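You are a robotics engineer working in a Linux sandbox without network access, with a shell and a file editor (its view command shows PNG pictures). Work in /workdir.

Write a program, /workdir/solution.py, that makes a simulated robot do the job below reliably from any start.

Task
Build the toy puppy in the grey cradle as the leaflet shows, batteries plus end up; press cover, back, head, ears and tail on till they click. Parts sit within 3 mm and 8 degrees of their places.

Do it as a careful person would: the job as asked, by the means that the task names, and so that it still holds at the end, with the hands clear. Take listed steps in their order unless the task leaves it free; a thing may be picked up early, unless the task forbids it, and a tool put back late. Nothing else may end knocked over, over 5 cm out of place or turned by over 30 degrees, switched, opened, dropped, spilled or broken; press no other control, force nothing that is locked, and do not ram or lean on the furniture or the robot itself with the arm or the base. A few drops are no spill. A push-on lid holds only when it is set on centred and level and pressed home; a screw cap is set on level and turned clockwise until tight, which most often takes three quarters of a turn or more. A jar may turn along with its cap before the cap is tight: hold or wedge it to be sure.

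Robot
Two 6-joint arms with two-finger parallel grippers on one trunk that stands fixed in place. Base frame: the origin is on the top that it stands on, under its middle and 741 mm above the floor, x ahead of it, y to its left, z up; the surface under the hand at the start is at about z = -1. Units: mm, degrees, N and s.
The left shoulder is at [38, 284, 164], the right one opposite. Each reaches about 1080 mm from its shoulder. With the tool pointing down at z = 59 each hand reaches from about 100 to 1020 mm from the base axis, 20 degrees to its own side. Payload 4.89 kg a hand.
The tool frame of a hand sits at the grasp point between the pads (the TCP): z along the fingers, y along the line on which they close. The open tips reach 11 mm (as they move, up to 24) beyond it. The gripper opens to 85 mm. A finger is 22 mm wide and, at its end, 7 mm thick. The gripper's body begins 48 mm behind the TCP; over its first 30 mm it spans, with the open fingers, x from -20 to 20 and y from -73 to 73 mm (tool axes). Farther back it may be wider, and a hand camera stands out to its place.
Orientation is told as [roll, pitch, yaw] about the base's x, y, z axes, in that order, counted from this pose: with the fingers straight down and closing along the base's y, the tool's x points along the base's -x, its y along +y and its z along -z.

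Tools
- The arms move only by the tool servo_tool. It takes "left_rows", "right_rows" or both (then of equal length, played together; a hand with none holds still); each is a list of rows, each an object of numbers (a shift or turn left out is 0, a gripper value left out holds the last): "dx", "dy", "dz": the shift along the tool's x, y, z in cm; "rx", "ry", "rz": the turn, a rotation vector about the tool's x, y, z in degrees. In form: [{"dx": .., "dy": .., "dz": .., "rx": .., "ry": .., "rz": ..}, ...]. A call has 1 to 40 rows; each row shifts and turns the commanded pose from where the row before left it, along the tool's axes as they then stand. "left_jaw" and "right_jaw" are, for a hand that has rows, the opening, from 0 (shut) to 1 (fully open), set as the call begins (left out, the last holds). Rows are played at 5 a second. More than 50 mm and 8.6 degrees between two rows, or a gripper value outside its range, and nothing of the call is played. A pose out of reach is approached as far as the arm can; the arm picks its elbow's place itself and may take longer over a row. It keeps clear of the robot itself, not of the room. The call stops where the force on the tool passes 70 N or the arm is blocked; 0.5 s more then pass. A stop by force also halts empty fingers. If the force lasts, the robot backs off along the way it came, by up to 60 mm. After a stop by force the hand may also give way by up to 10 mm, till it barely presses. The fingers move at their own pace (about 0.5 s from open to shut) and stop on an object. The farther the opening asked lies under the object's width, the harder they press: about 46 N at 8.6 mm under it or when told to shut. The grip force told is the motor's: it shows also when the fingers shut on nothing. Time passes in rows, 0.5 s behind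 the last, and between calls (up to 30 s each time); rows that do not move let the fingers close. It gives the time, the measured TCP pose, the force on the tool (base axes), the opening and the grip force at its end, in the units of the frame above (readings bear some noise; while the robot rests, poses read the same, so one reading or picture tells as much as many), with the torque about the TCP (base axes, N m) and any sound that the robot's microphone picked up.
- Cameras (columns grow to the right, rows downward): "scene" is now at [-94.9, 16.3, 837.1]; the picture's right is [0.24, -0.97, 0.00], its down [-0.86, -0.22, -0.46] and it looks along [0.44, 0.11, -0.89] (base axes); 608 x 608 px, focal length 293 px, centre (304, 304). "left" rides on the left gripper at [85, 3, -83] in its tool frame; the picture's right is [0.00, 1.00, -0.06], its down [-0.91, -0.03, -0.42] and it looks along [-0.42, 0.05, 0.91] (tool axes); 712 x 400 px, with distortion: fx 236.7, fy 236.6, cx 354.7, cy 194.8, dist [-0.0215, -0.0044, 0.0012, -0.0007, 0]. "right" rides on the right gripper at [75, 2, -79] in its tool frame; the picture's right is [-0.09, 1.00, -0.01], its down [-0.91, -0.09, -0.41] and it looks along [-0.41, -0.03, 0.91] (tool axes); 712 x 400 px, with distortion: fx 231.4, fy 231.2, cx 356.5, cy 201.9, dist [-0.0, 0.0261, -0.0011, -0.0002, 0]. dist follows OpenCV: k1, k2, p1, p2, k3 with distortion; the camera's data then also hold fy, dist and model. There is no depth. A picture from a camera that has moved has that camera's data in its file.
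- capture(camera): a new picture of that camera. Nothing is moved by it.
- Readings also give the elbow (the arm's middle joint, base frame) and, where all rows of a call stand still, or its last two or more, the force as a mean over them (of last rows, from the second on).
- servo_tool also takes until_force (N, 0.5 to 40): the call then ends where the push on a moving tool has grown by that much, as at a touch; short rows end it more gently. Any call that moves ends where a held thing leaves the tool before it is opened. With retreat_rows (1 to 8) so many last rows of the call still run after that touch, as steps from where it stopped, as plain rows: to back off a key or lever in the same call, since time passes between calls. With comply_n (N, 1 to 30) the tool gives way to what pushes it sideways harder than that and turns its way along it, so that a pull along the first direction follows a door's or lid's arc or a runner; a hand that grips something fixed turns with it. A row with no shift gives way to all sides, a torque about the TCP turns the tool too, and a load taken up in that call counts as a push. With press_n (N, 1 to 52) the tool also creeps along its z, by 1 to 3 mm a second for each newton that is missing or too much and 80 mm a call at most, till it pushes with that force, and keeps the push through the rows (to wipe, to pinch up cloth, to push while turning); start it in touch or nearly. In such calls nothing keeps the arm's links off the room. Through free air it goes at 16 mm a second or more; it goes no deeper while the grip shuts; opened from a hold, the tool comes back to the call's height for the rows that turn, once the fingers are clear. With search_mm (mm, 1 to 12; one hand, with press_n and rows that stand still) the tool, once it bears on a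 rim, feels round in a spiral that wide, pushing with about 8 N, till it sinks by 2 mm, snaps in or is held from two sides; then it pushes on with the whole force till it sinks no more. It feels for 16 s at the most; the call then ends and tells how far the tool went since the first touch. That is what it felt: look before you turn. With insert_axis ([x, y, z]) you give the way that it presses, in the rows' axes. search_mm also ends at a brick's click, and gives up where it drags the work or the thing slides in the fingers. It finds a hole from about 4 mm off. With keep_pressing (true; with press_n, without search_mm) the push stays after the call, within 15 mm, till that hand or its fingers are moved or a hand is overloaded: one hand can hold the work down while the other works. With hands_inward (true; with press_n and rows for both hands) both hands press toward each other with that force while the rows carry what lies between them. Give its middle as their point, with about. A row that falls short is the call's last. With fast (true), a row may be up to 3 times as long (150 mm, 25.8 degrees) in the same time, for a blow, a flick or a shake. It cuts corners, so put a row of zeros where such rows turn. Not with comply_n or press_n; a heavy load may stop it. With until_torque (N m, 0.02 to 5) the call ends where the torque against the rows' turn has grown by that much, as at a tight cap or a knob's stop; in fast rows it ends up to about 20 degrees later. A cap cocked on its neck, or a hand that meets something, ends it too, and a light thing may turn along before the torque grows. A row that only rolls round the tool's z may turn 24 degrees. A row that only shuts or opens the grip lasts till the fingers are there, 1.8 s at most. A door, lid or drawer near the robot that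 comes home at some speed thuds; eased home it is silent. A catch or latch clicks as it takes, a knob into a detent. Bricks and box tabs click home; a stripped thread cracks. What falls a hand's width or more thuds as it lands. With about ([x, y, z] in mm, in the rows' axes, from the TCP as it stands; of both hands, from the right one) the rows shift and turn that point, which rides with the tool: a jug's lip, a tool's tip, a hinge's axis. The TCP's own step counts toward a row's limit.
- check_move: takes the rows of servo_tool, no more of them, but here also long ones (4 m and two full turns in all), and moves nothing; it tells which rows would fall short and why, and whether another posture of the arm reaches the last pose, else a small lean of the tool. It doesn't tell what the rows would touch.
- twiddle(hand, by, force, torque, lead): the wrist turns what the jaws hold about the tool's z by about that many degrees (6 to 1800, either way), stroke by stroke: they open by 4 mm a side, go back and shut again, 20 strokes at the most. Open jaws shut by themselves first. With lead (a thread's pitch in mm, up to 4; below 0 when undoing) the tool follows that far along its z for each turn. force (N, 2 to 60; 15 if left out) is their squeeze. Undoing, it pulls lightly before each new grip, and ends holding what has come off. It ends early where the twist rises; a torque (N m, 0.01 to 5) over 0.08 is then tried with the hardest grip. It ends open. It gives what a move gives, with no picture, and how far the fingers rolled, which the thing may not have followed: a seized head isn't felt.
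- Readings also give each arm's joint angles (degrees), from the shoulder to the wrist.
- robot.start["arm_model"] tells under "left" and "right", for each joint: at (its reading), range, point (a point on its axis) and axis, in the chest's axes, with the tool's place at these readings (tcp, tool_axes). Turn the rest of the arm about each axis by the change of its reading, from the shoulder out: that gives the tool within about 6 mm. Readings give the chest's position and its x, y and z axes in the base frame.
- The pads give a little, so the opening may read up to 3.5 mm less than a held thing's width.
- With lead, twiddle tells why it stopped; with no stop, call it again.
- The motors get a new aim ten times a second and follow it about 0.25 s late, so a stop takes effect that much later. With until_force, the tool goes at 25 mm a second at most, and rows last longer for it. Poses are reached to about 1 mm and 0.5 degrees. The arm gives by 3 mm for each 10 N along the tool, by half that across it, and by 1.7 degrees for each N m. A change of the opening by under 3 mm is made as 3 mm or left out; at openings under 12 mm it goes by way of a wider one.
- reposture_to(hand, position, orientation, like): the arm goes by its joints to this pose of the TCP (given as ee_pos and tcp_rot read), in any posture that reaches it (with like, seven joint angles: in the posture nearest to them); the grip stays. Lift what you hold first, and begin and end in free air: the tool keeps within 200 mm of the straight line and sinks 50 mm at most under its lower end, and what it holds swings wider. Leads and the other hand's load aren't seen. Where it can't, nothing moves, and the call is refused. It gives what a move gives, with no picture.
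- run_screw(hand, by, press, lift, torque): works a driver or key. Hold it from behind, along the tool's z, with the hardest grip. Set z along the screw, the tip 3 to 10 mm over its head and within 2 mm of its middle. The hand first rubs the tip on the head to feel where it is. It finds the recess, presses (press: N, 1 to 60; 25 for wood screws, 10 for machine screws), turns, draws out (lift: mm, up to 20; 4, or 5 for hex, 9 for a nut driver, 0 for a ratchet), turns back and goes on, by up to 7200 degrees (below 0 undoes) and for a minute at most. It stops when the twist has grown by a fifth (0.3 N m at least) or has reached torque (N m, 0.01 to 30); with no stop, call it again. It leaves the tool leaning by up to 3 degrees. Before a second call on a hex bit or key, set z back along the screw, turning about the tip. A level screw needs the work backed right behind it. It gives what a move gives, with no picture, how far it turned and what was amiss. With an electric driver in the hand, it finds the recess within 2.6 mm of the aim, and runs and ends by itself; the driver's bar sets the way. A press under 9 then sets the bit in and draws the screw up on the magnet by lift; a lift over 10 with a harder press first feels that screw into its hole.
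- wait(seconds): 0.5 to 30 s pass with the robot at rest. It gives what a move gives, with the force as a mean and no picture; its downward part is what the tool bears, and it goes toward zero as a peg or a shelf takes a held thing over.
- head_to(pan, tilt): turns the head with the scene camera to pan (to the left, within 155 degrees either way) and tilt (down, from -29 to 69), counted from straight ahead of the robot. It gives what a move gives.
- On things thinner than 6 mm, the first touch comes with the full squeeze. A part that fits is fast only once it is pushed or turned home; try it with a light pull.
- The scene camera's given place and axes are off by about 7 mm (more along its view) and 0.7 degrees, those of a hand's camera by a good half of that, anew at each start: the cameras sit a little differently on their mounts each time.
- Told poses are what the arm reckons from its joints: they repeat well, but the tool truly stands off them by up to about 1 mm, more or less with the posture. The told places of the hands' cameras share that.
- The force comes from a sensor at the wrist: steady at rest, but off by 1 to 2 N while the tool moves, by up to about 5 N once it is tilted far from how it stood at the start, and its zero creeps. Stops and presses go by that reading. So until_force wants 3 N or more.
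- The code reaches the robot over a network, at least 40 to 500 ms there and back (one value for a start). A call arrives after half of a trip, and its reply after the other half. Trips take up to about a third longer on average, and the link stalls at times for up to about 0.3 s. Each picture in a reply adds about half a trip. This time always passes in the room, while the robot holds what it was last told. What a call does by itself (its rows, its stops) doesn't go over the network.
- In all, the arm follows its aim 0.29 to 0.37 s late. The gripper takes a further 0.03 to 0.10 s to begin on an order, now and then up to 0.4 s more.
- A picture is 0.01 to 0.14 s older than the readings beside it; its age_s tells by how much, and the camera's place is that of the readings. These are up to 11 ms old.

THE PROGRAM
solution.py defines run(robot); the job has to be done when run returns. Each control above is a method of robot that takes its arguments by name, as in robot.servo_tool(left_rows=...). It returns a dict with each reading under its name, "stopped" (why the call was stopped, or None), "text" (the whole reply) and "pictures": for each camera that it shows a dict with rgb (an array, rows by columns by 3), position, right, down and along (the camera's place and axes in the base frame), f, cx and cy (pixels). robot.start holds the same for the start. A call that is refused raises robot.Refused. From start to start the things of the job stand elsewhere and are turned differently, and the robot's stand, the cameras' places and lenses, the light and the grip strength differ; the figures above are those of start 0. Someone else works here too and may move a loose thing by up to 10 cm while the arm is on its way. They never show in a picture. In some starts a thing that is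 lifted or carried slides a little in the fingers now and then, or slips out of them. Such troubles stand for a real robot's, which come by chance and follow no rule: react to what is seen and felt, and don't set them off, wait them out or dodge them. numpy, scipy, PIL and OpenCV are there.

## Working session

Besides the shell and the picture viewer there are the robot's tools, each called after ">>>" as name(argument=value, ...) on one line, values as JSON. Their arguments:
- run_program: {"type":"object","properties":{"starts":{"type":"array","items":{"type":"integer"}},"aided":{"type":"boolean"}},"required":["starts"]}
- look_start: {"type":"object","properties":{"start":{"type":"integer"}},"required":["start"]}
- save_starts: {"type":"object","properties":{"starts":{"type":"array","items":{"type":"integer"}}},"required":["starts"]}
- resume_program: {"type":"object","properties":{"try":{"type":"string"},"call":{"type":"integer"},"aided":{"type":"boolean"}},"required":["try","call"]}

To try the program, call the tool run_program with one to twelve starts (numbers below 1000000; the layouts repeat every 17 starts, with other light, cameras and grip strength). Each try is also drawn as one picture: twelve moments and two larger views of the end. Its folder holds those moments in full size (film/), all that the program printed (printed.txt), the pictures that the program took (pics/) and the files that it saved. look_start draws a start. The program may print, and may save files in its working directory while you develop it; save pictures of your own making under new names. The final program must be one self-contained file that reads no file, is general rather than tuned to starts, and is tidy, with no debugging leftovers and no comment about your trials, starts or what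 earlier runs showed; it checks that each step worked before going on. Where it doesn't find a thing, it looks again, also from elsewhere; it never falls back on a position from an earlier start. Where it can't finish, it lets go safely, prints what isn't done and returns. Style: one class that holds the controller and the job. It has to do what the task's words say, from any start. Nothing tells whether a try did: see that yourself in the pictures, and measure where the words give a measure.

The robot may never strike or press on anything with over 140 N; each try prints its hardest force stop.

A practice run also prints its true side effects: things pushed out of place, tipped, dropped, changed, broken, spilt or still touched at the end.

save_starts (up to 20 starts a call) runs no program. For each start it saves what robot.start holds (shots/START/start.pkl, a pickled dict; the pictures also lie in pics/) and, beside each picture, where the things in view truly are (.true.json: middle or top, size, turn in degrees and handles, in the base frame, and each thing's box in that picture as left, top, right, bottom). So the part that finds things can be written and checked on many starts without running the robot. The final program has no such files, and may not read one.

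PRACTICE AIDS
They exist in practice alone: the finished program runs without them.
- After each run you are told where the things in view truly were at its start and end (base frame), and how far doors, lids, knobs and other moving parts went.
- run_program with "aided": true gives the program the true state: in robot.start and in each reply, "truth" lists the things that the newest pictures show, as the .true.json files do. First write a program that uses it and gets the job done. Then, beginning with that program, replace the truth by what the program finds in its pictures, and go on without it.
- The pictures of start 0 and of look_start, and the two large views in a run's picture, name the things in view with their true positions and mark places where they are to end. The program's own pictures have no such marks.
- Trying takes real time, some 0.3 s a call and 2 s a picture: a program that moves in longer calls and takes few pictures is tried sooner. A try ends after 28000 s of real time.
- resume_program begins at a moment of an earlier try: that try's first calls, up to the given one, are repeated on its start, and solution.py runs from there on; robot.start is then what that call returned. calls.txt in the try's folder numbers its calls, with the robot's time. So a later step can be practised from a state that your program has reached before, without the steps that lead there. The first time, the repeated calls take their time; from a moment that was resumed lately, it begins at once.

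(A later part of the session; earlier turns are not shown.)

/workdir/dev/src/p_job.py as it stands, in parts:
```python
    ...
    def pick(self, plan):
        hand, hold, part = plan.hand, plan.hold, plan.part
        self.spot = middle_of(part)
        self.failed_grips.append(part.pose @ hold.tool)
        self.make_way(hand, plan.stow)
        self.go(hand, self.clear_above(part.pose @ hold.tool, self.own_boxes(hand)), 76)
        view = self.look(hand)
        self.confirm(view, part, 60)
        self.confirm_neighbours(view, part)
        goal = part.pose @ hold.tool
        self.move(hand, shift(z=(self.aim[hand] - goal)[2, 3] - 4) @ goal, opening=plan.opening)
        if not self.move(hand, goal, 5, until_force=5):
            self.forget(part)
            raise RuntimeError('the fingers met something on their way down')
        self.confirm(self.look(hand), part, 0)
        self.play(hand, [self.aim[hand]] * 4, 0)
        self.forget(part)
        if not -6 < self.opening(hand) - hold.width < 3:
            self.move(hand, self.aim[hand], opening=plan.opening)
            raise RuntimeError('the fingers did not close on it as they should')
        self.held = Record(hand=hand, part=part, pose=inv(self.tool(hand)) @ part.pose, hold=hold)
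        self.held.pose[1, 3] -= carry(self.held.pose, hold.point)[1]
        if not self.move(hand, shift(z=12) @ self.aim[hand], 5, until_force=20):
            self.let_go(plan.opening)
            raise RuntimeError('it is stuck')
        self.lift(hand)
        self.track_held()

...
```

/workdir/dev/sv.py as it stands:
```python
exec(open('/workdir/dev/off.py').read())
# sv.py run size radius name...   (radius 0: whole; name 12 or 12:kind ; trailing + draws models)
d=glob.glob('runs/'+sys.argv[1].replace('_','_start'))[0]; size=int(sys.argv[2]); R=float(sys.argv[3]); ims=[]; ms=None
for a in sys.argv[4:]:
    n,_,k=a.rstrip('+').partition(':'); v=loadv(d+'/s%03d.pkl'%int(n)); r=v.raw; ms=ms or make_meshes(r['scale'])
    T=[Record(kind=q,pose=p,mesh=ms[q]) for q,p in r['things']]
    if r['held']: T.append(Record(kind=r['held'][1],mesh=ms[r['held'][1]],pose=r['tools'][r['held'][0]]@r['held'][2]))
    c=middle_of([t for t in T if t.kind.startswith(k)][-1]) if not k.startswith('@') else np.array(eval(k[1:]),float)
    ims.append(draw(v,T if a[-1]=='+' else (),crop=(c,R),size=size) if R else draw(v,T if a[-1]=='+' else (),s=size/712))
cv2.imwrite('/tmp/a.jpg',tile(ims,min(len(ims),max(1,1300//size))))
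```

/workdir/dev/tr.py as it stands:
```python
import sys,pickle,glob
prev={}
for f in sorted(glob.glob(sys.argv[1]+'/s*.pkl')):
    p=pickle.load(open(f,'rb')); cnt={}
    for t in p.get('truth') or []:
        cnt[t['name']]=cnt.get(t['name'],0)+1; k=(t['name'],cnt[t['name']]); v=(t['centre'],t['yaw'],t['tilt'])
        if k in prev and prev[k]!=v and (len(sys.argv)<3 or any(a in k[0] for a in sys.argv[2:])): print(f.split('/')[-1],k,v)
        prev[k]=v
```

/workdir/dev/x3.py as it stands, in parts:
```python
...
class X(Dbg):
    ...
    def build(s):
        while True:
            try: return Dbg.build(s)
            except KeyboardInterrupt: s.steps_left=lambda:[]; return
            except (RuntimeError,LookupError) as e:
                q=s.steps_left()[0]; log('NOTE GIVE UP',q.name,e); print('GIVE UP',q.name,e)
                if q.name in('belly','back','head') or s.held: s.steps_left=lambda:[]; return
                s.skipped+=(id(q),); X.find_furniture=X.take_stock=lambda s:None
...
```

```bash
cd /workdir && for d in runs/021_*; do echo == $d; grep "^NOTE\|^TROUBLE\|Error" $d/log.txt | grep -v slipped | tr -s ' ' | sed 's/RuntimeError//; s/\.0\b//g' | cut -c1-130 | awk '{k=$0; sub(/#[0-9]+/,"",k)} k!=p{print} {p=k}' | head -24; done
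```

```text
== runs/021_start36
NOTE SET ['gearbox', 'cover', 'left leg', 'tail', 'head']
TROUBLE #70 ('it is no longer where it was')
NOTE found gearbox [295. 297. 33.] up [0. 0. 1.] m 2.14 true [([295, 297, 34], 0)]
NOTE DROP gearbox #90 [308. 163. 180.]
NOTE found gearbox [191. 152. 14.] up [-0.1 1. -0.1] m 2.05 true [([190, 152, 14], 95)]
TROUBLE #99 ('there is no way to grip it')
NOTE found gearbox [191. 152. 14.] up [-0.1 1. -0.1] m 1.99 true [([190, 152, 14], 95)]
TROUBLE #107 ('there is no way to grip it')
NOTE found gearbox [191. 152. 14.] up [-0.1 1. -0.1] m 2.07 true [([190, 152, 14], 95)]
TROUBLE #115 ('there is no way to grip it')
NOTE found gearbox [191. 152. 14.] up [-0.1 1. -0.1] m 2.02 true [([190, 152, 14], 95)]
TROUBLE #123 ('there is no way to grip it')
NOTE found gearbox [191. 152. 14.] up [-0.1 1. -0.1] m 2.14 true [([190, 152, 14], 95)]
TROUBLE #131 ('there is no way to grip it')
NOTE found gearbox [191. 152. 14.] up [-0.1 1. -0.1] m 2.07 true [([190, 152, 14], 95)]
TROUBLE #139 ('there is no way to grip it')
NOTE found gearbox [191. 152. 14.] up [-0.1 1. -0.1] m 2.04 true [([190, 152, 14], 95)]
TROUBLE #147 ('there is no way to grip it')
NOTE GIVE UP gearbox the gearbox could not be fitted
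NOTE DROP cover #218 [ 370. -200. 144.]
NOTE found cover [ 368. -212. 4.] up [0. 0. 1.] m 2.00 true [([368, -213, 5], 0)]
NOTE DROP left leg #266 [256. 4. 176.]
NOTE found left leg [190. -22. -0.] up [ 0. -1. -0.1] m 2.17 true [([189, -23, 0], 94)]
NOTE found left leg [ 195. -105. 29.] up [0. 0. 1.] m 2.46 true [([195, -104, 29], 0)]
== runs/021_start37
NOTE SET ['gearbox', 'cover', 'left leg', 'tail', 'head']
NOTE DROP gearbox #80 [349. 271. 181.]
NOTE found gearbox [374. 261. 25.] up [-0. -0.9 0.4] m 2.06 true [([375, 260, 25], 65)]
TROUBLE #91 ('it is no longer where it was')
NOTE found back [427. 386. 44.] up [0. 0. 1.] m 2.41 true [([428, 385, 44], 0)]
NOTE found back [165. 90. 40.] up [0. 0. 1.] m 2.28 true [([165, 89, 41], 0)]
TROUBLE #123 ('there is no way to grip it')
NOTE found gearbox [375. 261. 25.] up [-0. -0.9 0.4] m 1.98 true [([375, 260, 25], 65)]
TROUBLE #237 ('there is no way to grip it')
NOTE found gearbox [375. 261. 23.] up [-0. -0.9 0.4] m 1.55 true [([375, 260, 25], 65)]
TROUBLE #271 ('there is no way to grip it')
NOTE found gearbox [375. 260. 22.] up [ 0.1 -1. -0.1] m 0.96 true [([375, 260, 25], 65)]
TROUBLE #387 ('there is no way to grip it')
NOTE found gearbox [374. 261. 25.] up [-0. -0.9 0.4] m 2.09 true [([375, 260, 25], 65)]
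TROUBLE #395 ('there is no way to grip it')
NOTE found gearbox [375. 261. 25.] up [-0. -0.9 0.4] m 2.08 true [([375, 260, 25], 65)]
TROUBLE #509 ('there is no way to grip it')
NOTE GIVE UP gearbox the gearbox could not be fitted
NOTE DROP cover #575 [ 370. -200. 88.]
NOTE found cover [ 375. -218. 13.] up [-0. 0. 1.] m 2.02 true [([375, -219, 13], 0)]
NOTE DROP left leg #624 [289. -9. 224.]
NOTE found left leg [298. -83. 37.] up [0. 0. 1.] m 2.48 true [([299, -84, 37], 0)]
NOTE DROP tail #774 [ 370. -200. 197.]
NOTE found tail [415. -32. 8.] up [1. 0. 0.1] m 1.56 true [([415, -33, 8], 82)]
== runs/021_start38
NOTE SET ['gearbox', 'cover', 'left leg', 'tail', 'head']
TROUBLE #69 ('it is no longer where it was')
NOTE found gearbox [ 360. -454. 38.] up [0. 0. 1.] m 2.00 true [([361, -454, 39], 0)]
NOTE DROP gearbox #89 [ 388. -345. 198.]
NOTE found gearbox [ 280. -481. 19.] up [0. 1. 0.] m 1.84 true [([281, -481, 20], 90)]
NOTE found back [ 450. -180. 37.] up [0. 0. 1.] m 2.49 true [([451, -180, 38], 0)]
TROUBLE #124 ('it is no longer where it was')
NOTE found head [ 352. -341. 25.] up [0. 0. 1.] m 2.27 true [([352, -342, 26], 0)]
NOTE DROP head #144 [ 362. -360. 76.]
NOTE found head [ 357. -351. 25.] up [0. 0. 1.] m 2.30 true [([357, -351, 26], 0)]
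NOTE found head [ 405. -375. 25.] up [0. 0. 1.] m 2.31 true [([405, -375, 26], 0)]
TROUBLE #177 ('there is no way to grip it')
NOTE found gearbox [ 280. -481. 19.] up [ 0. 1. -0.] m 2.21 true [([281, -481, 20], 90)]
TROUBLE #185 ('there is no way to grip it')
NOTE found gearbox [ 280. -481. 19.] up [0. 1. 0.] m 1.99 true [([281, -481, 20], 90)]
TROUBLE #193 ('there is no way to grip it')
NOTE GIVE UP gearbox the gearbox could not be fitted
TROUBLE #229 ('the left hand did not get to its place')
NOTE found battery [393. 335. 3.] up [-1. 0. 0.] m 2.14 true [([394, 336, 3], 90)]
NOTE found battery [403. 330. 21.] up [0. 0. 1.] m 1.52 true [([405, 330, 21], 0)]
NOTE DROP cover #307 [364. 161. 163.]
NOTE found cover [364. 200. 9.] up [0. 0. 1.] m 1.49 true [([366, 199, 10], 0)]
NOTE DROP left leg #357 [207. 144. 148.]
NOTE found left leg [130. 158. 14.] up [-0.1 1. -0.2] m 2.37 true [([131, 157, 12], 100)]
== runs/021_start39
NOTE SET ['belly', 'battery', 'cover', 'back']
NOTE DROP belly #55 [252. 277. 196.]
NOTE found belly [237. 302. 27.] up [ 0. -0. 1.] m 1.57 true [([238, 302, 25], 3)]
NOTE found head [313. 411. 28.] up [-0. 0. 1.] m 1.83 true [([314, 412, 25], 0)]
NOTE DROP battery #126 [326. -60. 185.]
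NOTE found right leg [ 364. -160. 39.] up [0. 0. 1.] m 2.75 true [([365, -161, 38], 0)]
NOTE found left leg [ 373. -190. 38.] up [0. 0. 1.] m 2.15 true [([373, -190, 38], 0)]
NOTE found battery [ 415. -119. 6.] up [-1. -0. 0.] m 2.40 true [([433, -120, 24], 0), ([415, -119, 6], 90)]
NOTE found battery [422. -44. 21.] up [0. 0. 1.] m 1.91 true [([422, -45, 21], 0)]
NOTE DROP cover #223 [344. -85. 161.]
NOTE found cover [ 328. -159. 9.] up [-0. 0. -1.] m 1.63 true [([329, -159, 9], 180)]
NOTE found right leg [420. -46. 35.] up [0. 0. 1.] m 2.60 true [([421, -47, 35], 0)]
NOTE found right leg [165. -89. 35.] up [0. 0. 1.] m 2.69 true [([165, -90, 35], 0)]
NOTE found left leg [ 403. -389. 35.] up [0. 0. 1.] m 2.69 true [([403, -390, 35], 0)]
NOTE found left leg [ 284. -194. 38.] up [0. 0. 1.] m 2.78 true [([285, -195, 38], 0)]
NOTE found left leg [ 284. -194. 39.] up [0. 0. 1.] m 2.83 true [([284, -195, 38], 0)]
NOTE found left leg [ 285. -195. 39.] up [0. 0. 1.] m 2.88 true [([285, -195, 38], 0)]
NOTE found left leg [ 285. -194. 39.] up [0. 0. 1.] m 2.86 true [([286, -194, 38], 0)]
NOTE found left leg [ 284. -194. 39.] up [0. 0. 1.] m 2.95 true [([284, -194, 38], 0)]
NOTE GIVE UP cover the cover could not be fitted
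TROUBLE #501 Traceback (most recent call last):
TypeError: can't multiply sequence by non-int of type 'numpy.bool'
== runs/021_start40
NOTE SET ['belly', 'battery', 'cover', 'back']
NOTE DROP belly #54 [ 306. -212. 192.]
NOTE found belly [ 369. -261. 33.] up [-0. 1. -0.2] m 2.43 true [([369, -260, 32], 104)]
TROUBLE #65 ('it is no longer where it was')
NOTE found back [ 391. -419. 45.] up [0. 0. 1.] m 2.19 true [([392, -419, 45], 0)]
NOTE DROP back #85 [459. -97. 172.]
NOTE found back [ 472. -123. 41.] up [0. 0. 1.] m 2.04 true [([472, -123, 41], 0)]
NOTE found back [450. -60. 41.] up [0. 0. 1.] m 2.40 true [([450, -60, 41], 0)]
TROUBLE #119 ('there is no way to grip it')
NOTE found belly [ 369. -262. 33.] up [-0. 1. -0.2] m 2.19 true [([369, -260, 32], 104)]
TROUBLE #128 ('there is no way to grip it')
NOTE found belly [ 369. -262. 33.] up [-0. 1. -0.2] m 2.38 true [([369, -260, 32], 104)]
TROUBLE #136 ('there is no way to grip it')
NOTE found belly [ 369. -262. 33.] up [-0. 1. -0.3] m 2.22 true [([369, -260, 32], 104)]
TROUBLE #144 ('there is no way to grip it')
NOTE found belly [ 369. -262. 33.] up [-0. 1. -0.3] m 2.26 true [([369, -260, 32], 104)]
TROUBLE #152 ('there is no way to grip it')
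NOTE GIVE UP belly the belly could not be fitted
== runs/021_start6
NOTE SET ['belly', 'battery', 'cover', 'back']
NOTE DROP belly #54 [ 302. -174. 197.]
NOTE found belly [ 85. -120. 20.] up [0. 0. 1.] m 2.26 true [([85, -120, 19], 0)]
NOTE DROP battery #160 [302. 128. 242.]
NOTE found battery [308. 185. 28.] up [0. 0. 1.] m 2.44 true [([308, 185, 28], 0), ([329, 212, 28], 0)]
NOTE DROP cover #235 [324. -76. 196.]
NOTE found cover [161. 326. 8.] up [0. 0. 1.] m 1.22 true [([161, 326, 8], 0)]
NOTE DROP back #486 [ 391. -372. 192.]
NOTE found back [ 394. -421. 45.] up [0. 0. 1.] m 2.49 true [([394, -420, 45], 0)]
```

```bash
cd /workdir && f() { tr -s ' ' | sed 's/stopped in row.*FORCE.*/FORCE/; s/until_force/uf/' | cut -c1-165 | grep -v " look "; }; grep -B14 -A12 "TROUBLE #229" runs/021_start38/log.txt | f | grep -v "fit\|cand" | tail -14; grep "PLAN #2[12]" runs/021_start38/log.txt | f; echo; grep -B34 "TROUBLE #501" runs/021_start39/log.txt | f | grep "^[A-Z]\|slack\|track"; grep PLAN runs/021_start39/log.txt | tail -1 | f;  grep -B4 "slipped" runs/021_start38/log.txt | f | tail -3; grep "found back" runs/021_start38/log.txt | f | sed -n 2p;  grep "^SURVEY .*back" runs/021_start38/log.txt | f | sed -n 2p
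```

```text
 #227 t735 l 3 [313.1 299.5 72.5] lean [-0.1 0.2] yaw 0.0 err [-0.3 0. -0.6] F [ 0.4 0. -0.4] w 13.6 {'uf': 20} 
 #228 t736 l 2 [312.8 299.5 81.9] lean [-0.1 0.2] yaw 0.0 err [ 0.2 -0.1 -0.3] F [ 0.5 -0.1 -0.3] w 13.6 
TRACK battery first 1.31 best 1.93 [-2.7 -0.3 -3.4] [ 0.1 -38.6 0. ]
TROUBLE #229 RuntimeError('the left hand did not get to its place')
STATE recover 229
 #230 t767 l 13 [407.5 330.3 84.6] lean [-0. 38.8] yaw 0.0 err [ 0.3 -0.4 1.2] F [-0.7 -0.2 -1.1] w 13.6 
 track battery first 1.80 best 1.99 [0. 0. 0.] [-0. 0. -0.]
 #232 t769 l 4 [407.5 330.3 66.6] lean [-0. 38.8] yaw 0.0 err [-0.1 0.5 -0.2] F [-0.7 -0.2 -1.2] w 13.6 {'uf': 5} 
 #233 t773 l 17 [407.4 330.8 42.4] lean [-0. 38.5] yaw -0.1 err [0.4 0.2 8.1] F [-0.3 0. -1.6] w 13.6 {'uf': 4} NOT FORCE
 #234 t774 l 1 [407.4 330.8 50.5] lean [-0. 38.5] yaw -0.1 err [0.5 0.2 0.1] F [-0.63 -0.02 -1.13] w 26.5 
 #235 t776 l 5 [407.9 331. 90.6] lean [-0. 39.] yaw -0.1 err [-0.6 -0.3 -0.1] F [-0.4 -0.2 -1.2] w 26.5 
 #236 t778 l 1 [407.3 330.7 90.5] lean [-0.1 39. ] yaw 0.0 err [ 0. 0. -0.1] F [-0.44 -0.15 -1.43] w 76.0 
SURVEY [405. 331. 16.] ['gearbox', 'battery']
 #237 t784 l 23 [421.1 315. 185.4] lean [9.2 9.2] yaw 135.0 err [ 0.2 -0.4 0.1] F [ 0.29 -0.03 -0.62] w 76.0 
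PLAN #219 t712 cpu222 battery [317.2 299.8 0. ] [0. 0. 0.] left cost 0.7 [-4. 0. 60.4] lean [0. 0.] yaw 0.0 w 13.9 open 31.9

 track right leg first 2.74 best 2.74 [0. 0. 0.] [0. 0. 0.]
 track right leg first 2.02 best 2.02 [0. 0. 0.] [0. 0. 0.]
 right leg s164,s163 x [-0.7 -0.1 -1.5 0.9 0.6 1.1] e 0.32 c 0.83 m 1.54 slack [-0. -0.4 0.3]
LINE [1.54, 1.49, 1.6, 1.22, 1.57] [-0.7 -0.1 -1.5] [0.9 0.6 1.1]
INSERT touch:-0.1 8(7):-0.1 1(2):-0.1 [-0.4 0.8]
INSPECT right leg False [4.2 0.8 1.7] [ 0.1 -8.4 -0.2] [2.22, 2.21, 1.59] 
TROUBLE #501 Traceback (most recent call last):
PLAN #474 t1294 cpu656 right leg [168.6 -88.8 -5.1] [ -0. -0. -179.9] right cost 2.5 [-0. -7. 81.5] lean [0. 0.] yaw 90.0 w 31.1 open 49.1
 #508 t1618 r 2 [ 450. -180.5 60.5] lean [-0.3 0.1] yaw -119.6 err [-0.2 -0.1 -0.2] F [ 0.5 -0.2 -1.2] w 57.3 
 track back first 2.77 best 2.79 [0. 0. 0.] [-0. 0. -0.]
TROUBLE #510 RuntimeError('it slipped out of the fingers')
NOTE found back [ 474. -199. 24.] up [ 0. -1. 0.] m 2.52 true [([475.0, -198.0, 25.0], 90)]
SURVEY [ 445. -175. 159.] ['gearbox', 'back']
```

```bash
cd /workdir && grep -B1 "TRACK battery first 1.31" runs/021_start38/log.txt | head -1; python3 dev/tr.py runs/021_start38 "green" | head -8; python3 dev/tr.py runs/021_start39 "right leg" | tail -5; python3 dev/sv.py 021_39 215 60 161+ 162+ 163+ 164+; cp /tmp/a.jpg /tmp/b1.jpg; n=$(grep -B1 "TRACK battery first 1.31" runs/021_start38/log.txt | head -1 | sed 's/.*look s0*//; s/ .*//'); python3 dev/sv.py 021_38 215 40 $n $n+; python3 -c "
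import cv2,numpy as np
cv2.imwrite('/tmp/a.jpg',np.hstack([cv2.imread('/tmp/b1.jpg'),cv2.imread('/tmp/a.jpg')]))"
```

```text
   look s084 left #229
s076.pkl ('green battery', 1) ([294.0, 347.0, 52.0], 55.0, 0)
s077.pkl ('green battery', 1) ([307.0, -147.0, 125.0], 59.0, 0)
s078.pkl ('green battery', 1) ([308.0, -147.0, 115.0], 59.0, 0)
s080.pkl ('green battery', 1) ([308.0, -146.0, 72.0], 59.0, 0)
s084.pkl ('green battery', 2) ([319.0, 300.0, 47.0], -136.0, 0)
s085.pkl ('green battery', 2) ([390.0, 330.0, 54.0], -129.0, 38)
s086.pkl ('green battery', 2) ([394.0, 336.0, 3.0], -89.0, 90)
s092.pkl ('green battery', 2) ([394.0, 336.0, 50.0], -88.0, 90)
s091.pkl ('right leg', 2) ([165.0, -90.0, 35.0], 0.0, 0)
s161.pkl ('right leg', 2) ([165.0, -90.0, 56.0], 0.0, 0)
s162.pkl ('right leg', 2) ([313.0, 125.0, 183.0], -84.0, 10)
s163.pkl ('right leg', 2) ([315.0, 125.0, 64.0], -84.0, 10)
s165.pkl ('right leg', 2) ([301.0, 123.0, 45.0], -83.0, 9)
```

View /tmp/a.jpg

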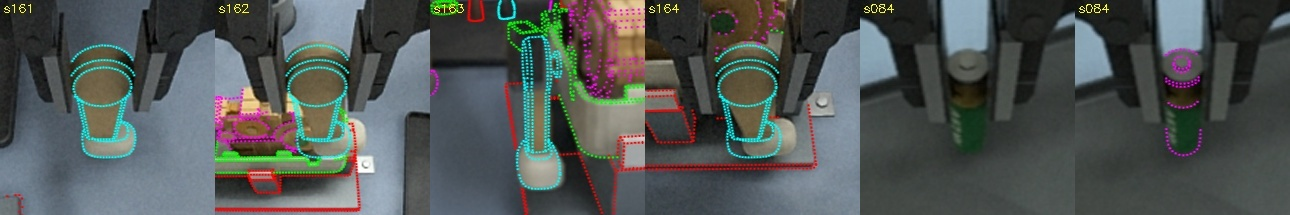

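```bash
cd /workdir && ls dev dev/src && wc -l dev/src/* && cat dev/mk.sh dev/x1.py dev/x3.py dev/sub.py && cat dev/src/a_* dev/src/b_*
```

```text
dev:
c14.pk
cv.py
dbg.py
ds.py
feas.py
fit2_back.txt
fit2_belly.txt
fit2_gearbox.txt
fit2_head.txt
fit2_leg.txt
fit_back.txt
fit_battery.txt
fit_belly.txt
fit_cover.txt
fit_cradle.txt
fit_ear.txt
fit_gearbox.txt
fit_head.txt
fit_leg.txt
fit_tail.txt
fitreach.py
gt.py
lg.sh
lib0.py
lib1.py
mk.sh
mont.py
off.py
shp.py
shp2.py
shp3.py
shp4.py
sm.py
src
src_v1
sub.py
sv.py
t1.py
t2.py
t3.py
t4.py
t5.py
t6.py
t7.py
t8.py
t9.py
tr.py
vis0.py
wb.py
wb2.py
x1.py
x2.py
x3.py

dev/src:
a_geometry.py
b_models.py
c_arm.py
d_vision.py
e_furniture.py
f_finding.py
g_parts.py
m_robot.py
n_seeing.py
o_planning.py
p_job.py
   76 dev/src/a_geometry.py
  228 dev/src/b_models.py
  152 dev/src/c_arm.py
  151 dev/src/d_vision.py
  128 dev/src/e_furniture.py
   80 dev/src/f_finding.py
   82 dev/src/g_parts.py
  293 dev/src/m_robot.py
  149 dev/src/n_seeing.py
  149 dev/src/o_planning.py
  308 dev/src/p_job.py
 1796 total
#!/bin/bash
cd /workdir; cat dev/src/[a-y]_*.py dev/dbg.py $1 > solution.py; python3 -m py_compile solution.py; python3 -m pyflakes solution.py 2>/dev/null | head
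def run(robot):
    make(robot).run()
SETS=[('gearbox','cover','left leg','tail','head'),('battery','right leg','collar','ear'),('belly','battery','cover','back')]
class X(Dbg):
    drops=None; skipped=()
    def steps_left(s): return [q for q in Dbg.steps_left(s) if id(q) not in s.skipped]
    def go(s, hand, goal, opening=None):
        if s.held and s.held.part.kind in s.drops and (path:=s.route(hand,goal)):
            k=s.held.part.kind; s.drops.remove(k); n=max(1,int(len(path)*s.rng.uniform(.1,.8)))
            s.play(hand,path[:n]); h=s.held; s.held=None; s.play(hand,path[n:n+2],h.hold.width+8); s.move(hand,shift(z=15)@s.aim[hand]); s.held=h
            log('NOTE DROP',k,'#%d'%s.robot.n,s.tool(hand)[:3,3].round()); s.move(hand,s.aim[hand],opening=0)
        return Dbg.go(s,hand,goal,opening)
    def survey(s,*a):
        before=list(s.loose); Dbg.survey(s,*a)
        for p in s.loose:
            if not any(p is q for q in before): log('NOTE found',p.kind,middle_of(p).round(),'up',p.pose[2,:3].round(1),'m %.2f'%p.fit.match,'true',[(t['centre'],t['tilt']) for t in s.robot.last.get('truth') or [] if p.kind in t['name'] and norm(t['centre']-middle_of(p))<40])
    def work_on(s,step):
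        if not s.drops and not s.last_kind==step.name: raise KeyboardInterrupt
        s.last_kind=step.name; Dbg.work_on(s,step)
    def build(s):
        while True:
            try: return Dbg.build(s)
            except KeyboardInterrupt: s.steps_left=lambda:[]; return
            except (RuntimeError,LookupError) as e:
                q=s.steps_left()[0]; log('NOTE GIVE UP',q.name,e); print('GIVE UP',q.name,e)
                if q.name in('belly','back','head') or s.held: s.steps_left=lambda:[]; return
                s.skipped+=(id(q),); X.find_furniture=X.take_stock=lambda s:None
def run(robot):
    b=make(robot,cls=X); seed=int(abs(np.sum(robot.start['left_ee_pos'])*10+robot.start['pictures']['left']['f']*10)); b.rng=np.random.default_rng(seed)
    b.drops=list(SETS[seed%3]); log('NOTE SET',b.drops); b.run()
import glob
def sub(f,a,b):
    f=glob.glob('/workdir/dev/src/'+f+'*')[0] if '/' not in f else f
    s=open(f).read(); assert s.count(a)==1,(f,a,s.count(a)); open(f,'w').write(s.replace(a,b))

def between(f,a,b,new):
    f=glob.glob('/workdir/dev/src/'+f+'*')[0] if '/' not in f else f
    s=open(f).read(); i=s.index(a); j=s.index(b,i); open(f,'w').write(s[:i]+new+s[j:])
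"""Builds the toy puppy in its cradle.

Every part has a small mesh model. The hand cameras are calibrated on the cradle and on
the fingers; parts are found by matching the models' colours and edges in the pictures.
Each part is looked at again before it is gripped, measured in the fingers, lined up with
its seat, put in by feel and checked by camera before the next one is fetched.
Lengths are in mm, angles in degrees, poses are 4 x 4 matrices.
"""
import itertools
from collections import Counter
from contextlib import suppress
from types import SimpleNamespace as Record

import cv2
import numpy as np
from numpy.linalg import inv, norm
from scipy.spatial import KDTree
from scipy.spatial.distance import cdist
from scipy.spatial.transform import Rotation


# ---------------------------------------------------------------------------- geometry

def shift(x=0.0, y=0.0, z=0.0):
    pose = np.eye(4)
    pose[:3, 3] = x, y, z
    return pose


def turn(x=0.0, y=0.0, z=0.0):
    """The turn by a rotation vector."""
    pose = np.eye(4)
    pose[:3, :3] = cv2.Rodrigues(np.radians([x, y, z]))[0]
    return pose


def twist(six):
    return shift(*six[:3]) @ turn(*six[3:6])


def nudged(pose, six):
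    """A pose shifted along the outer axes and turned about its own origin."""
    return shift(*pose[:3, 3]) @ twist(six) @ attitude(pose)


def attitude(pose):
    return shift(*-pose[:3, 3]) @ pose


def rotation_vector(pose):
    return Rotation.from_matrix(pose[:3, :3]).as_rotvec(degrees=True)


def carry(pose, points):
    return np.asarray(points) @ pose[:3, :3].T + pose[:3, 3]


def unit(vectors):
    return vectors / (norm(vectors, axis=-1, keepdims=True) + 1e-12)


def wrap(angle):
    return (angle + 180) % 360 - 180


def heading(pose):
    return np.degrees(np.arctan2(pose[1, 0], pose[0, 0]))


def swing(start, end):
    """The rotation vector of the shortest turn from one direction to another."""
    axis = np.cross(start, end)
    angle = np.degrees(np.arctan2(norm(axis), np.dot(start, end)))
    return angle * (unit(axis) if norm(axis) > 1e-9 else np.array([1.0, 0.0, 0.0]))


# ------------------------------------------------------------------------------ meshes

def loft(rings, colours, ends=(True, True)):
    """A solid through rings of corners: its corners, triangles and their colours."""
    rings = np.array(rings, float)
    count, size = rings.shape[:2]
    colours = colours.split() if ' ' in colours else [colours] * (count - 1)
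    corners, faces, paints = list(rings.reshape(-1, 3)), [], []
    around = [(i, (i + 1) % size) for i in range(size)]
    for ring, (i, j) in itertools.product(range(count - 1), around):
        a, b = ring * size + i, ring * size + j
        faces += [(a, b, b + size), (a, b + size, a + size)]
        paints += [colours[ring]] * 2
    for ring, closed in zip((0, count - 1), ends):
        if closed:
            first, middle = ring * size, len(corners)
            corners.append(rings[ring].mean(0))
            faces += [(first + i, first + j, middle)[::1 if ring else -1] for i, j in around]
            paints += [colours[-1 if ring else 0]] * size
    return np.array(corners), np.array(faces), paints


def rectangle(x0, x1, y0, y1, z):
    return [(x0, y0, z), (x1, y0, z), (x1, y1, z), (x0, y1, z)]


def rounded(a, b, radius, z, steps=5):
    signs = (1, 1), (-1, 1), (-1, -1), (1, -1)
    return [(sx * (a - radius) + radius * np.cos(t), sy * (b - radius) + radius * np.sin(t), z)
            for quarter, (sx, sy) in enumerate(signs)
            for t in (quarter + np.linspace(0, 1, steps)) * np.pi / 2]


def oval(a, b, z, x=0.0, y=0.0, power=2.0, steps=20):
    t = np.arange(steps) * 2 * np.pi / steps
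    r = (abs(np.cos(t)) ** power + abs(np.sin(t)) ** power) ** (-1 / power)
    return np.c_[x + a * r * np.cos(t), y + b * r * np.sin(t), np.full(steps, z)]


def placed(pose, solid):
    corners, faces, paints = solid
    return carry(pose, corners), faces, paints


def paired(*solids):
    """The solids and their copies half a turn round."""
    return list(solids) + [placed(turn(z=180), solid) for solid in solids]


def box(x0, x1, y0, y1, z0, z1, colour):
    return loft([rectangle(x0, x1, y0, y1, z) for z in (z0, z1)], colour)


def spindle(profile, colours, x=0.0, y=0.0, steps=20, ends=(True, True)):
    return loft([oval(r, r, z, x, y, steps=steps) for r, z in profile], colours, ends)


def slab(outline, ys, colours):
    """An outline in x and z, drawn out along y."""
    return placed(turn(x=90), loft([[(p[0], p[1], -y) for p in outline] for y in ys[::-1]], colours))


def disc(x, z, radius, y0, y1, colour, steps=16):
    return slab(oval(radius, radius, 0, x, z, steps=steps), (y0, y1), colour)


def peg(x, y, a, b, z0, z1, chamfer, lead):
    return loft([rectangle(x - a + e, x + a - e, y - b + e, y + b - e, z)
                 for e, z in ((0, z0), (0, z1 - lead), (chamfer, z1))], 'tan')


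def bead(x, y, z):
    return spindle([(5 * np.cos(t), z + 5 * np.sin(t)) for t in np.linspace(-1.3, 1.3, 5)],
                   'black', x, y, 10)


def cradle_solids():
    def guide(inner, outer):
        return loft([rectangle(inner + e, outer, -12, 12, z)
                     for e, z in ((0, RAIL), (0, 51), (3, 55))], 'white')
    return [box(-104.1, 104.1, -56.1, 56.1, -7, 0, 'grey'),
            box(-95.4, 95.4, -15.5, 15.5, 0, RAIL, 'grey'),
            *paired(guide(85.4, 94.5), placed(turn(z=90), guide(29.4, 36.5)),
                    box(-13.7, 13.7, 15.5, 36.4, 0, RAIL, 'grey'))]


def belly_solids():
    def rim(a, b, radius):
        notch = (6.8, 29.9), (4.4, 25.8), (4.39, 17.4), (-4.39, 17.4), (-4.4, 25.8), (-6.8, 29.9)
        plain = rounded(a, b, radius, 29.9)
        half = plain[:5] + [(x + dx, b, z) for x in (52, -52) for dx, z in notch] + plain[5:10]
        return np.vstack([half, np.array(half) * [-1, -1, 1]])
    outer, inner = rim(85, 29, 12.3), rim(81.9, 25.9, 9.2)
    return [loft([outer * [1, 1, 0], outer, inner, inner * [1, 1, 0] + [0, 0, 3]], 'cream'),
            box(-73.9, -52.1, -18.8, 18.8, 3, 37.7, 'black'),
            *[spindle([(7.7, 37.7), (7.7, 37.75)], 'black', -63, y) for y in (8.6, -8.6)],
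            *paired(spindle([(5, 3), (5, 37), (2.6, 41.3)], 'cream', 16.5, steps=12),
                    box(19, 31, 23.2, 25.6, 3, 35.9, 'cream'),
                    box(-31, -19, 23.2, 25.6, 3, 35.9, 'cream'),
                    box(79.1, 81.6, -8, 8, 3, 35.9, 'cream'))]


def gearbox_solids():
    bosses = ((-49.5, 39.8), (-45.5, 63.8), (2.5, 71.8), (21.5, 69.8), (43.5, 59.8), (50, 35.9),
              (35.5, 13.9), (16.5, 8))
    casing = ((7.8, 7.4), (38.5, 14.1), (45.4, 23.4), (50.4, 44.2), (49.7, 56.9), (37.5, 64.7),
              (29.7, 71.2), (-1.2, 75.4), (-8.1, 72), (-36, 69), (-42.5, 69.7), (-50.8, 59.6),
              (-47.5, 35.9), (7, 36))
    wheels = ((23.6, 39.9, 25.3, -11.9, 0), (23.6, 39.9, 18.3, -14.9, 0), (-18.5, 56.2, 14.7, -12.9, 0),
              (-41.6, 48.1, 6.9, -14.1, 0), (32.8, 30.2, 13, 0, 12.3), (-34.5, 49.9, 11.4, 0, 12.7))
    return [slab(casing, (-9.5, 9.5), 'orange'),
            *[disc(x, z, 4.2, -12.8, 12.8, 'orange', 8) for x, z in bosses],
            *[disc(*wheel, 'orange') for wheel in wheels],
            box(-46.5, 8, -13.2, 13.2, 0, 36.4, 'orange'),
            box(-22.5, -8.5, -13.5, 12.7, 73.7, 78.7, 'orange'),
            box(18.9, 27.6, 9.5, 22.2, 50.9, 63.9, 'orange'),
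            box(8, 18.5, 9.5, 21, 52.3, 64.5, 'metal'),
            box(-11.6, 6.8, 9.5, 15.6, 66.4, 69.4, 'pink'),
            disc(-3.4, 59.7, 7.9, 9.5, 19.4, 'pink', 12),
            disc(23.6, 39.9, 6.4, -17.7, 0, 'green', 12)]


def battery_solids():
    return [spindle([(7.1, z) for z in (0, 35.3, 46.7, 48.3)], 'green yellow metal'),
            spindle([(2.6, 48.3), (2.6, 50)], 'metal', steps=12)]


def cover_solids():
    outside = [rounded(11.5, 20, 3.4, z) for z in (0, 19)]
    return [loft([rounded(8, 16.5, 0.3, z) for z in (16, 0)] + outside, 'grey')]


def leg_solids(inward):
    """A leg whose hip pin points along +y (inward 1) or -y (inward -1)."""
    hip = spindle([(13, -6), (15, -4), (15, 4), (13, 6)], 'tan', 0, HIP, 24)
    paw = (16.8, 10.9, 0), (17.1, 11.5, 3), (17, 11.2, 8), (14.7, 9.3, 12.5), (11.8, 7, 14.8)
    return [placed(turn(x=90), hip),
            loft([rounded(a, 5.5, 2, z, 2) for a, z in ((9.4, 14.8), (11.9, 52))], 'tan', (True, False)),
            disc(0, HIP, 4, *sorted((6 * inward, 10.3 * inward)), 'tan', 12),
            disc(0, HIP, 6.8, *sorted((10.3 * inward, 12.2 * inward)), 'tan'),
            loft([oval(a, b, z, 4.9, power=3, steps=24) for a, b, z in paw], 'cream')]


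def back_solids():
    profile = (0, 0), (0, 45.2), (1.8, 53), (4.5, 57.5), (7.3, 60.5), (12.2, 62)
    return [loft([rounded(85 - e, 29, 11.6 - e / 2, z) * np.array([1, 1 - e / 29, 1])
                  for e, z in profile], 'tan'),
            peg(55, 0, 7, 7, 62, 84, 2, 3), peg(-60, 0, 4, 4, 62, 70, 1.2, 2),
            *[disc(x, z, r, -29.1 - r / 100, 29.1 + r / 100, 'brown', 20)
              for x, z, r in ((-8, 26, 13), (-24, 33, 8), (22, 15, 6))]]


def tail_solids():
    rings = (9.4, 0, 0), (8.4, -0.3, 12), (6.8, -2.4, 25), (6.2, -6.5, 35), (4.2, -11.2, 43), (2, -14, 47)
    return [loft([oval(r, r, z, x) for r, x, z in rings], 'brown brown brown cream cream')]


def collar_solids():
    profile = (10.5, 0), (17, 0), (17, 10), (10.5, 10), (10.5, 0), (11, 0)
    return [spindle(profile, 'red', steps=28, ends=(False, False))]


def head_solids():
    skull = ((19, 19.4, 0), (25.3, 24.6, 7), (27.4, 26.6, 15), (27.4, 27.1, 23), (27.1, 27, 31),
             (24.8, 25.9, 39), (20.4, 23.2, 44.9))
    snout = (16.3, 11.8, 24), (14.9, 11.4, 38), (12.6, 9.2, 45.1)
    return [loft([oval(a, b, z, power=3, steps=28) for a, b, z in skull], 'tan'),
            *[peg(-3, y, 2.5, 4, 44.9, 51.8, 1, 1.7) for y in (13, -13)],
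            placed(turn(z=90) @ turn(x=90),
                   loft([oval(a, b, x, 0, 14.8, power=3) for a, b, x in snout], 'cream')),
            bead(46.3, 0, 19.7), bead(24.1, 10.5, 32.6), bead(24.1, -10.5, 32.6)]


def ear_solids():
    rings = (6.5, 9.3, 0), (6.5, 10.4, 8), (5.7, 9.6, 16), (4.3, 6.4, 24), (2.5, 2.9, 30)
    return [loft([oval(a, b, z, power=3.2, steps=24) for a, b, z in rings], 'brown')]


RAIL = 40.9
HIP = 61.8
SOLIDS = {
    'cradle': cradle_solids(), 'belly': belly_solids(), 'gearbox': gearbox_solids(),
    'battery': battery_solids(), 'cover': cover_solids(), 'left leg': leg_solids(-1),
    'right leg': leg_solids(1), 'back': back_solids(), 'tail': tail_solids(),
    'collar': collar_solids(), 'head': head_solids(), 'ear': ear_solids()}


def make_mesh(solids, scale=1.0):
    """Joins solids into a mesh with its edges and a cloud of points on its surface."""
    firsts = np.cumsum([0] + [len(solid[0]) for solid in solids])
    corners = scale * np.vstack([solid[0] for solid in solids])
    faces = np.vstack([solid[1] + first for solid, first in zip(solids, firsts)])
    paints = np.array([paint for solid in solids for paint in solid[2]])
    a, b, c = corners[faces].transpose(1, 0, 2)
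    normals = np.cross(b - a, c - a)
    areas = np.cumsum(norm(normals, axis=1)) / 2
    normals = unit(normals)
    owner = {(face[i - 1], face[i]): n for n, face in enumerate(faces.tolist()) for i in range(3)}
    edges = np.array([(i, j, n, owner[j, i]) for (i, j), n in owner.items()
                      if i < j and (j, i) in owner])
    flatness = (normals[edges[:, 2]] * normals[edges[:, 3]]).sum(1)
    sharp = (flatness < 0.8) | (paints[edges[:, 2]] != paints[edges[:, 3]])
    kept = sharp | (flatness < 0.99999)
    count = int(np.clip(areas[-1] / 20, 300, 2500))
    under = np.searchsorted(areas, (np.arange(count) + 0.5) / count * areas[-1])
    weights = np.random.default_rng(0).dirichlet([1, 1, 1], count)
    return Record(corners=corners, faces=faces, normals=normals, paints=paints,
                  offsets=(normals * a).sum(1), edges=edges[kept], sharp=sharp[kept],
                  cloud=np.einsum('ij,ijk->ik', weights, corners[faces[under]]), under=under,
                  middle=(corners.min(0) + corners.max(0)) / 2, half=np.ptp(corners, axis=0) / 2)


def make_meshes(scale):
    """The kit's meshes, each with its bulk: the points that a hand has to keep clear of."""
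    meshes = {name: make_mesh(solids, scale) for name, solids in SOLIDS.items()}
    block = make_mesh([box(-46.5, 45, -17.7, 22.2, 0, 75, 'orange')], scale)
    for name, mesh in meshes.items():
        mesh.bulk = np.vstack([mesh.cloud, block.cloud if name == 'gearbox' else mesh.corners])
    return meshes


def standing(mesh, rest):
    """The pose at which a mesh in the given attitude stands on the origin."""
    return shift(*-carry(rest, mesh.middle)[:2], -carry(rest, mesh.bulk)[:, 2].min()) @ rest


def middle_of(thing):
    return carry(thing.pose, thing.mesh.middle)
```

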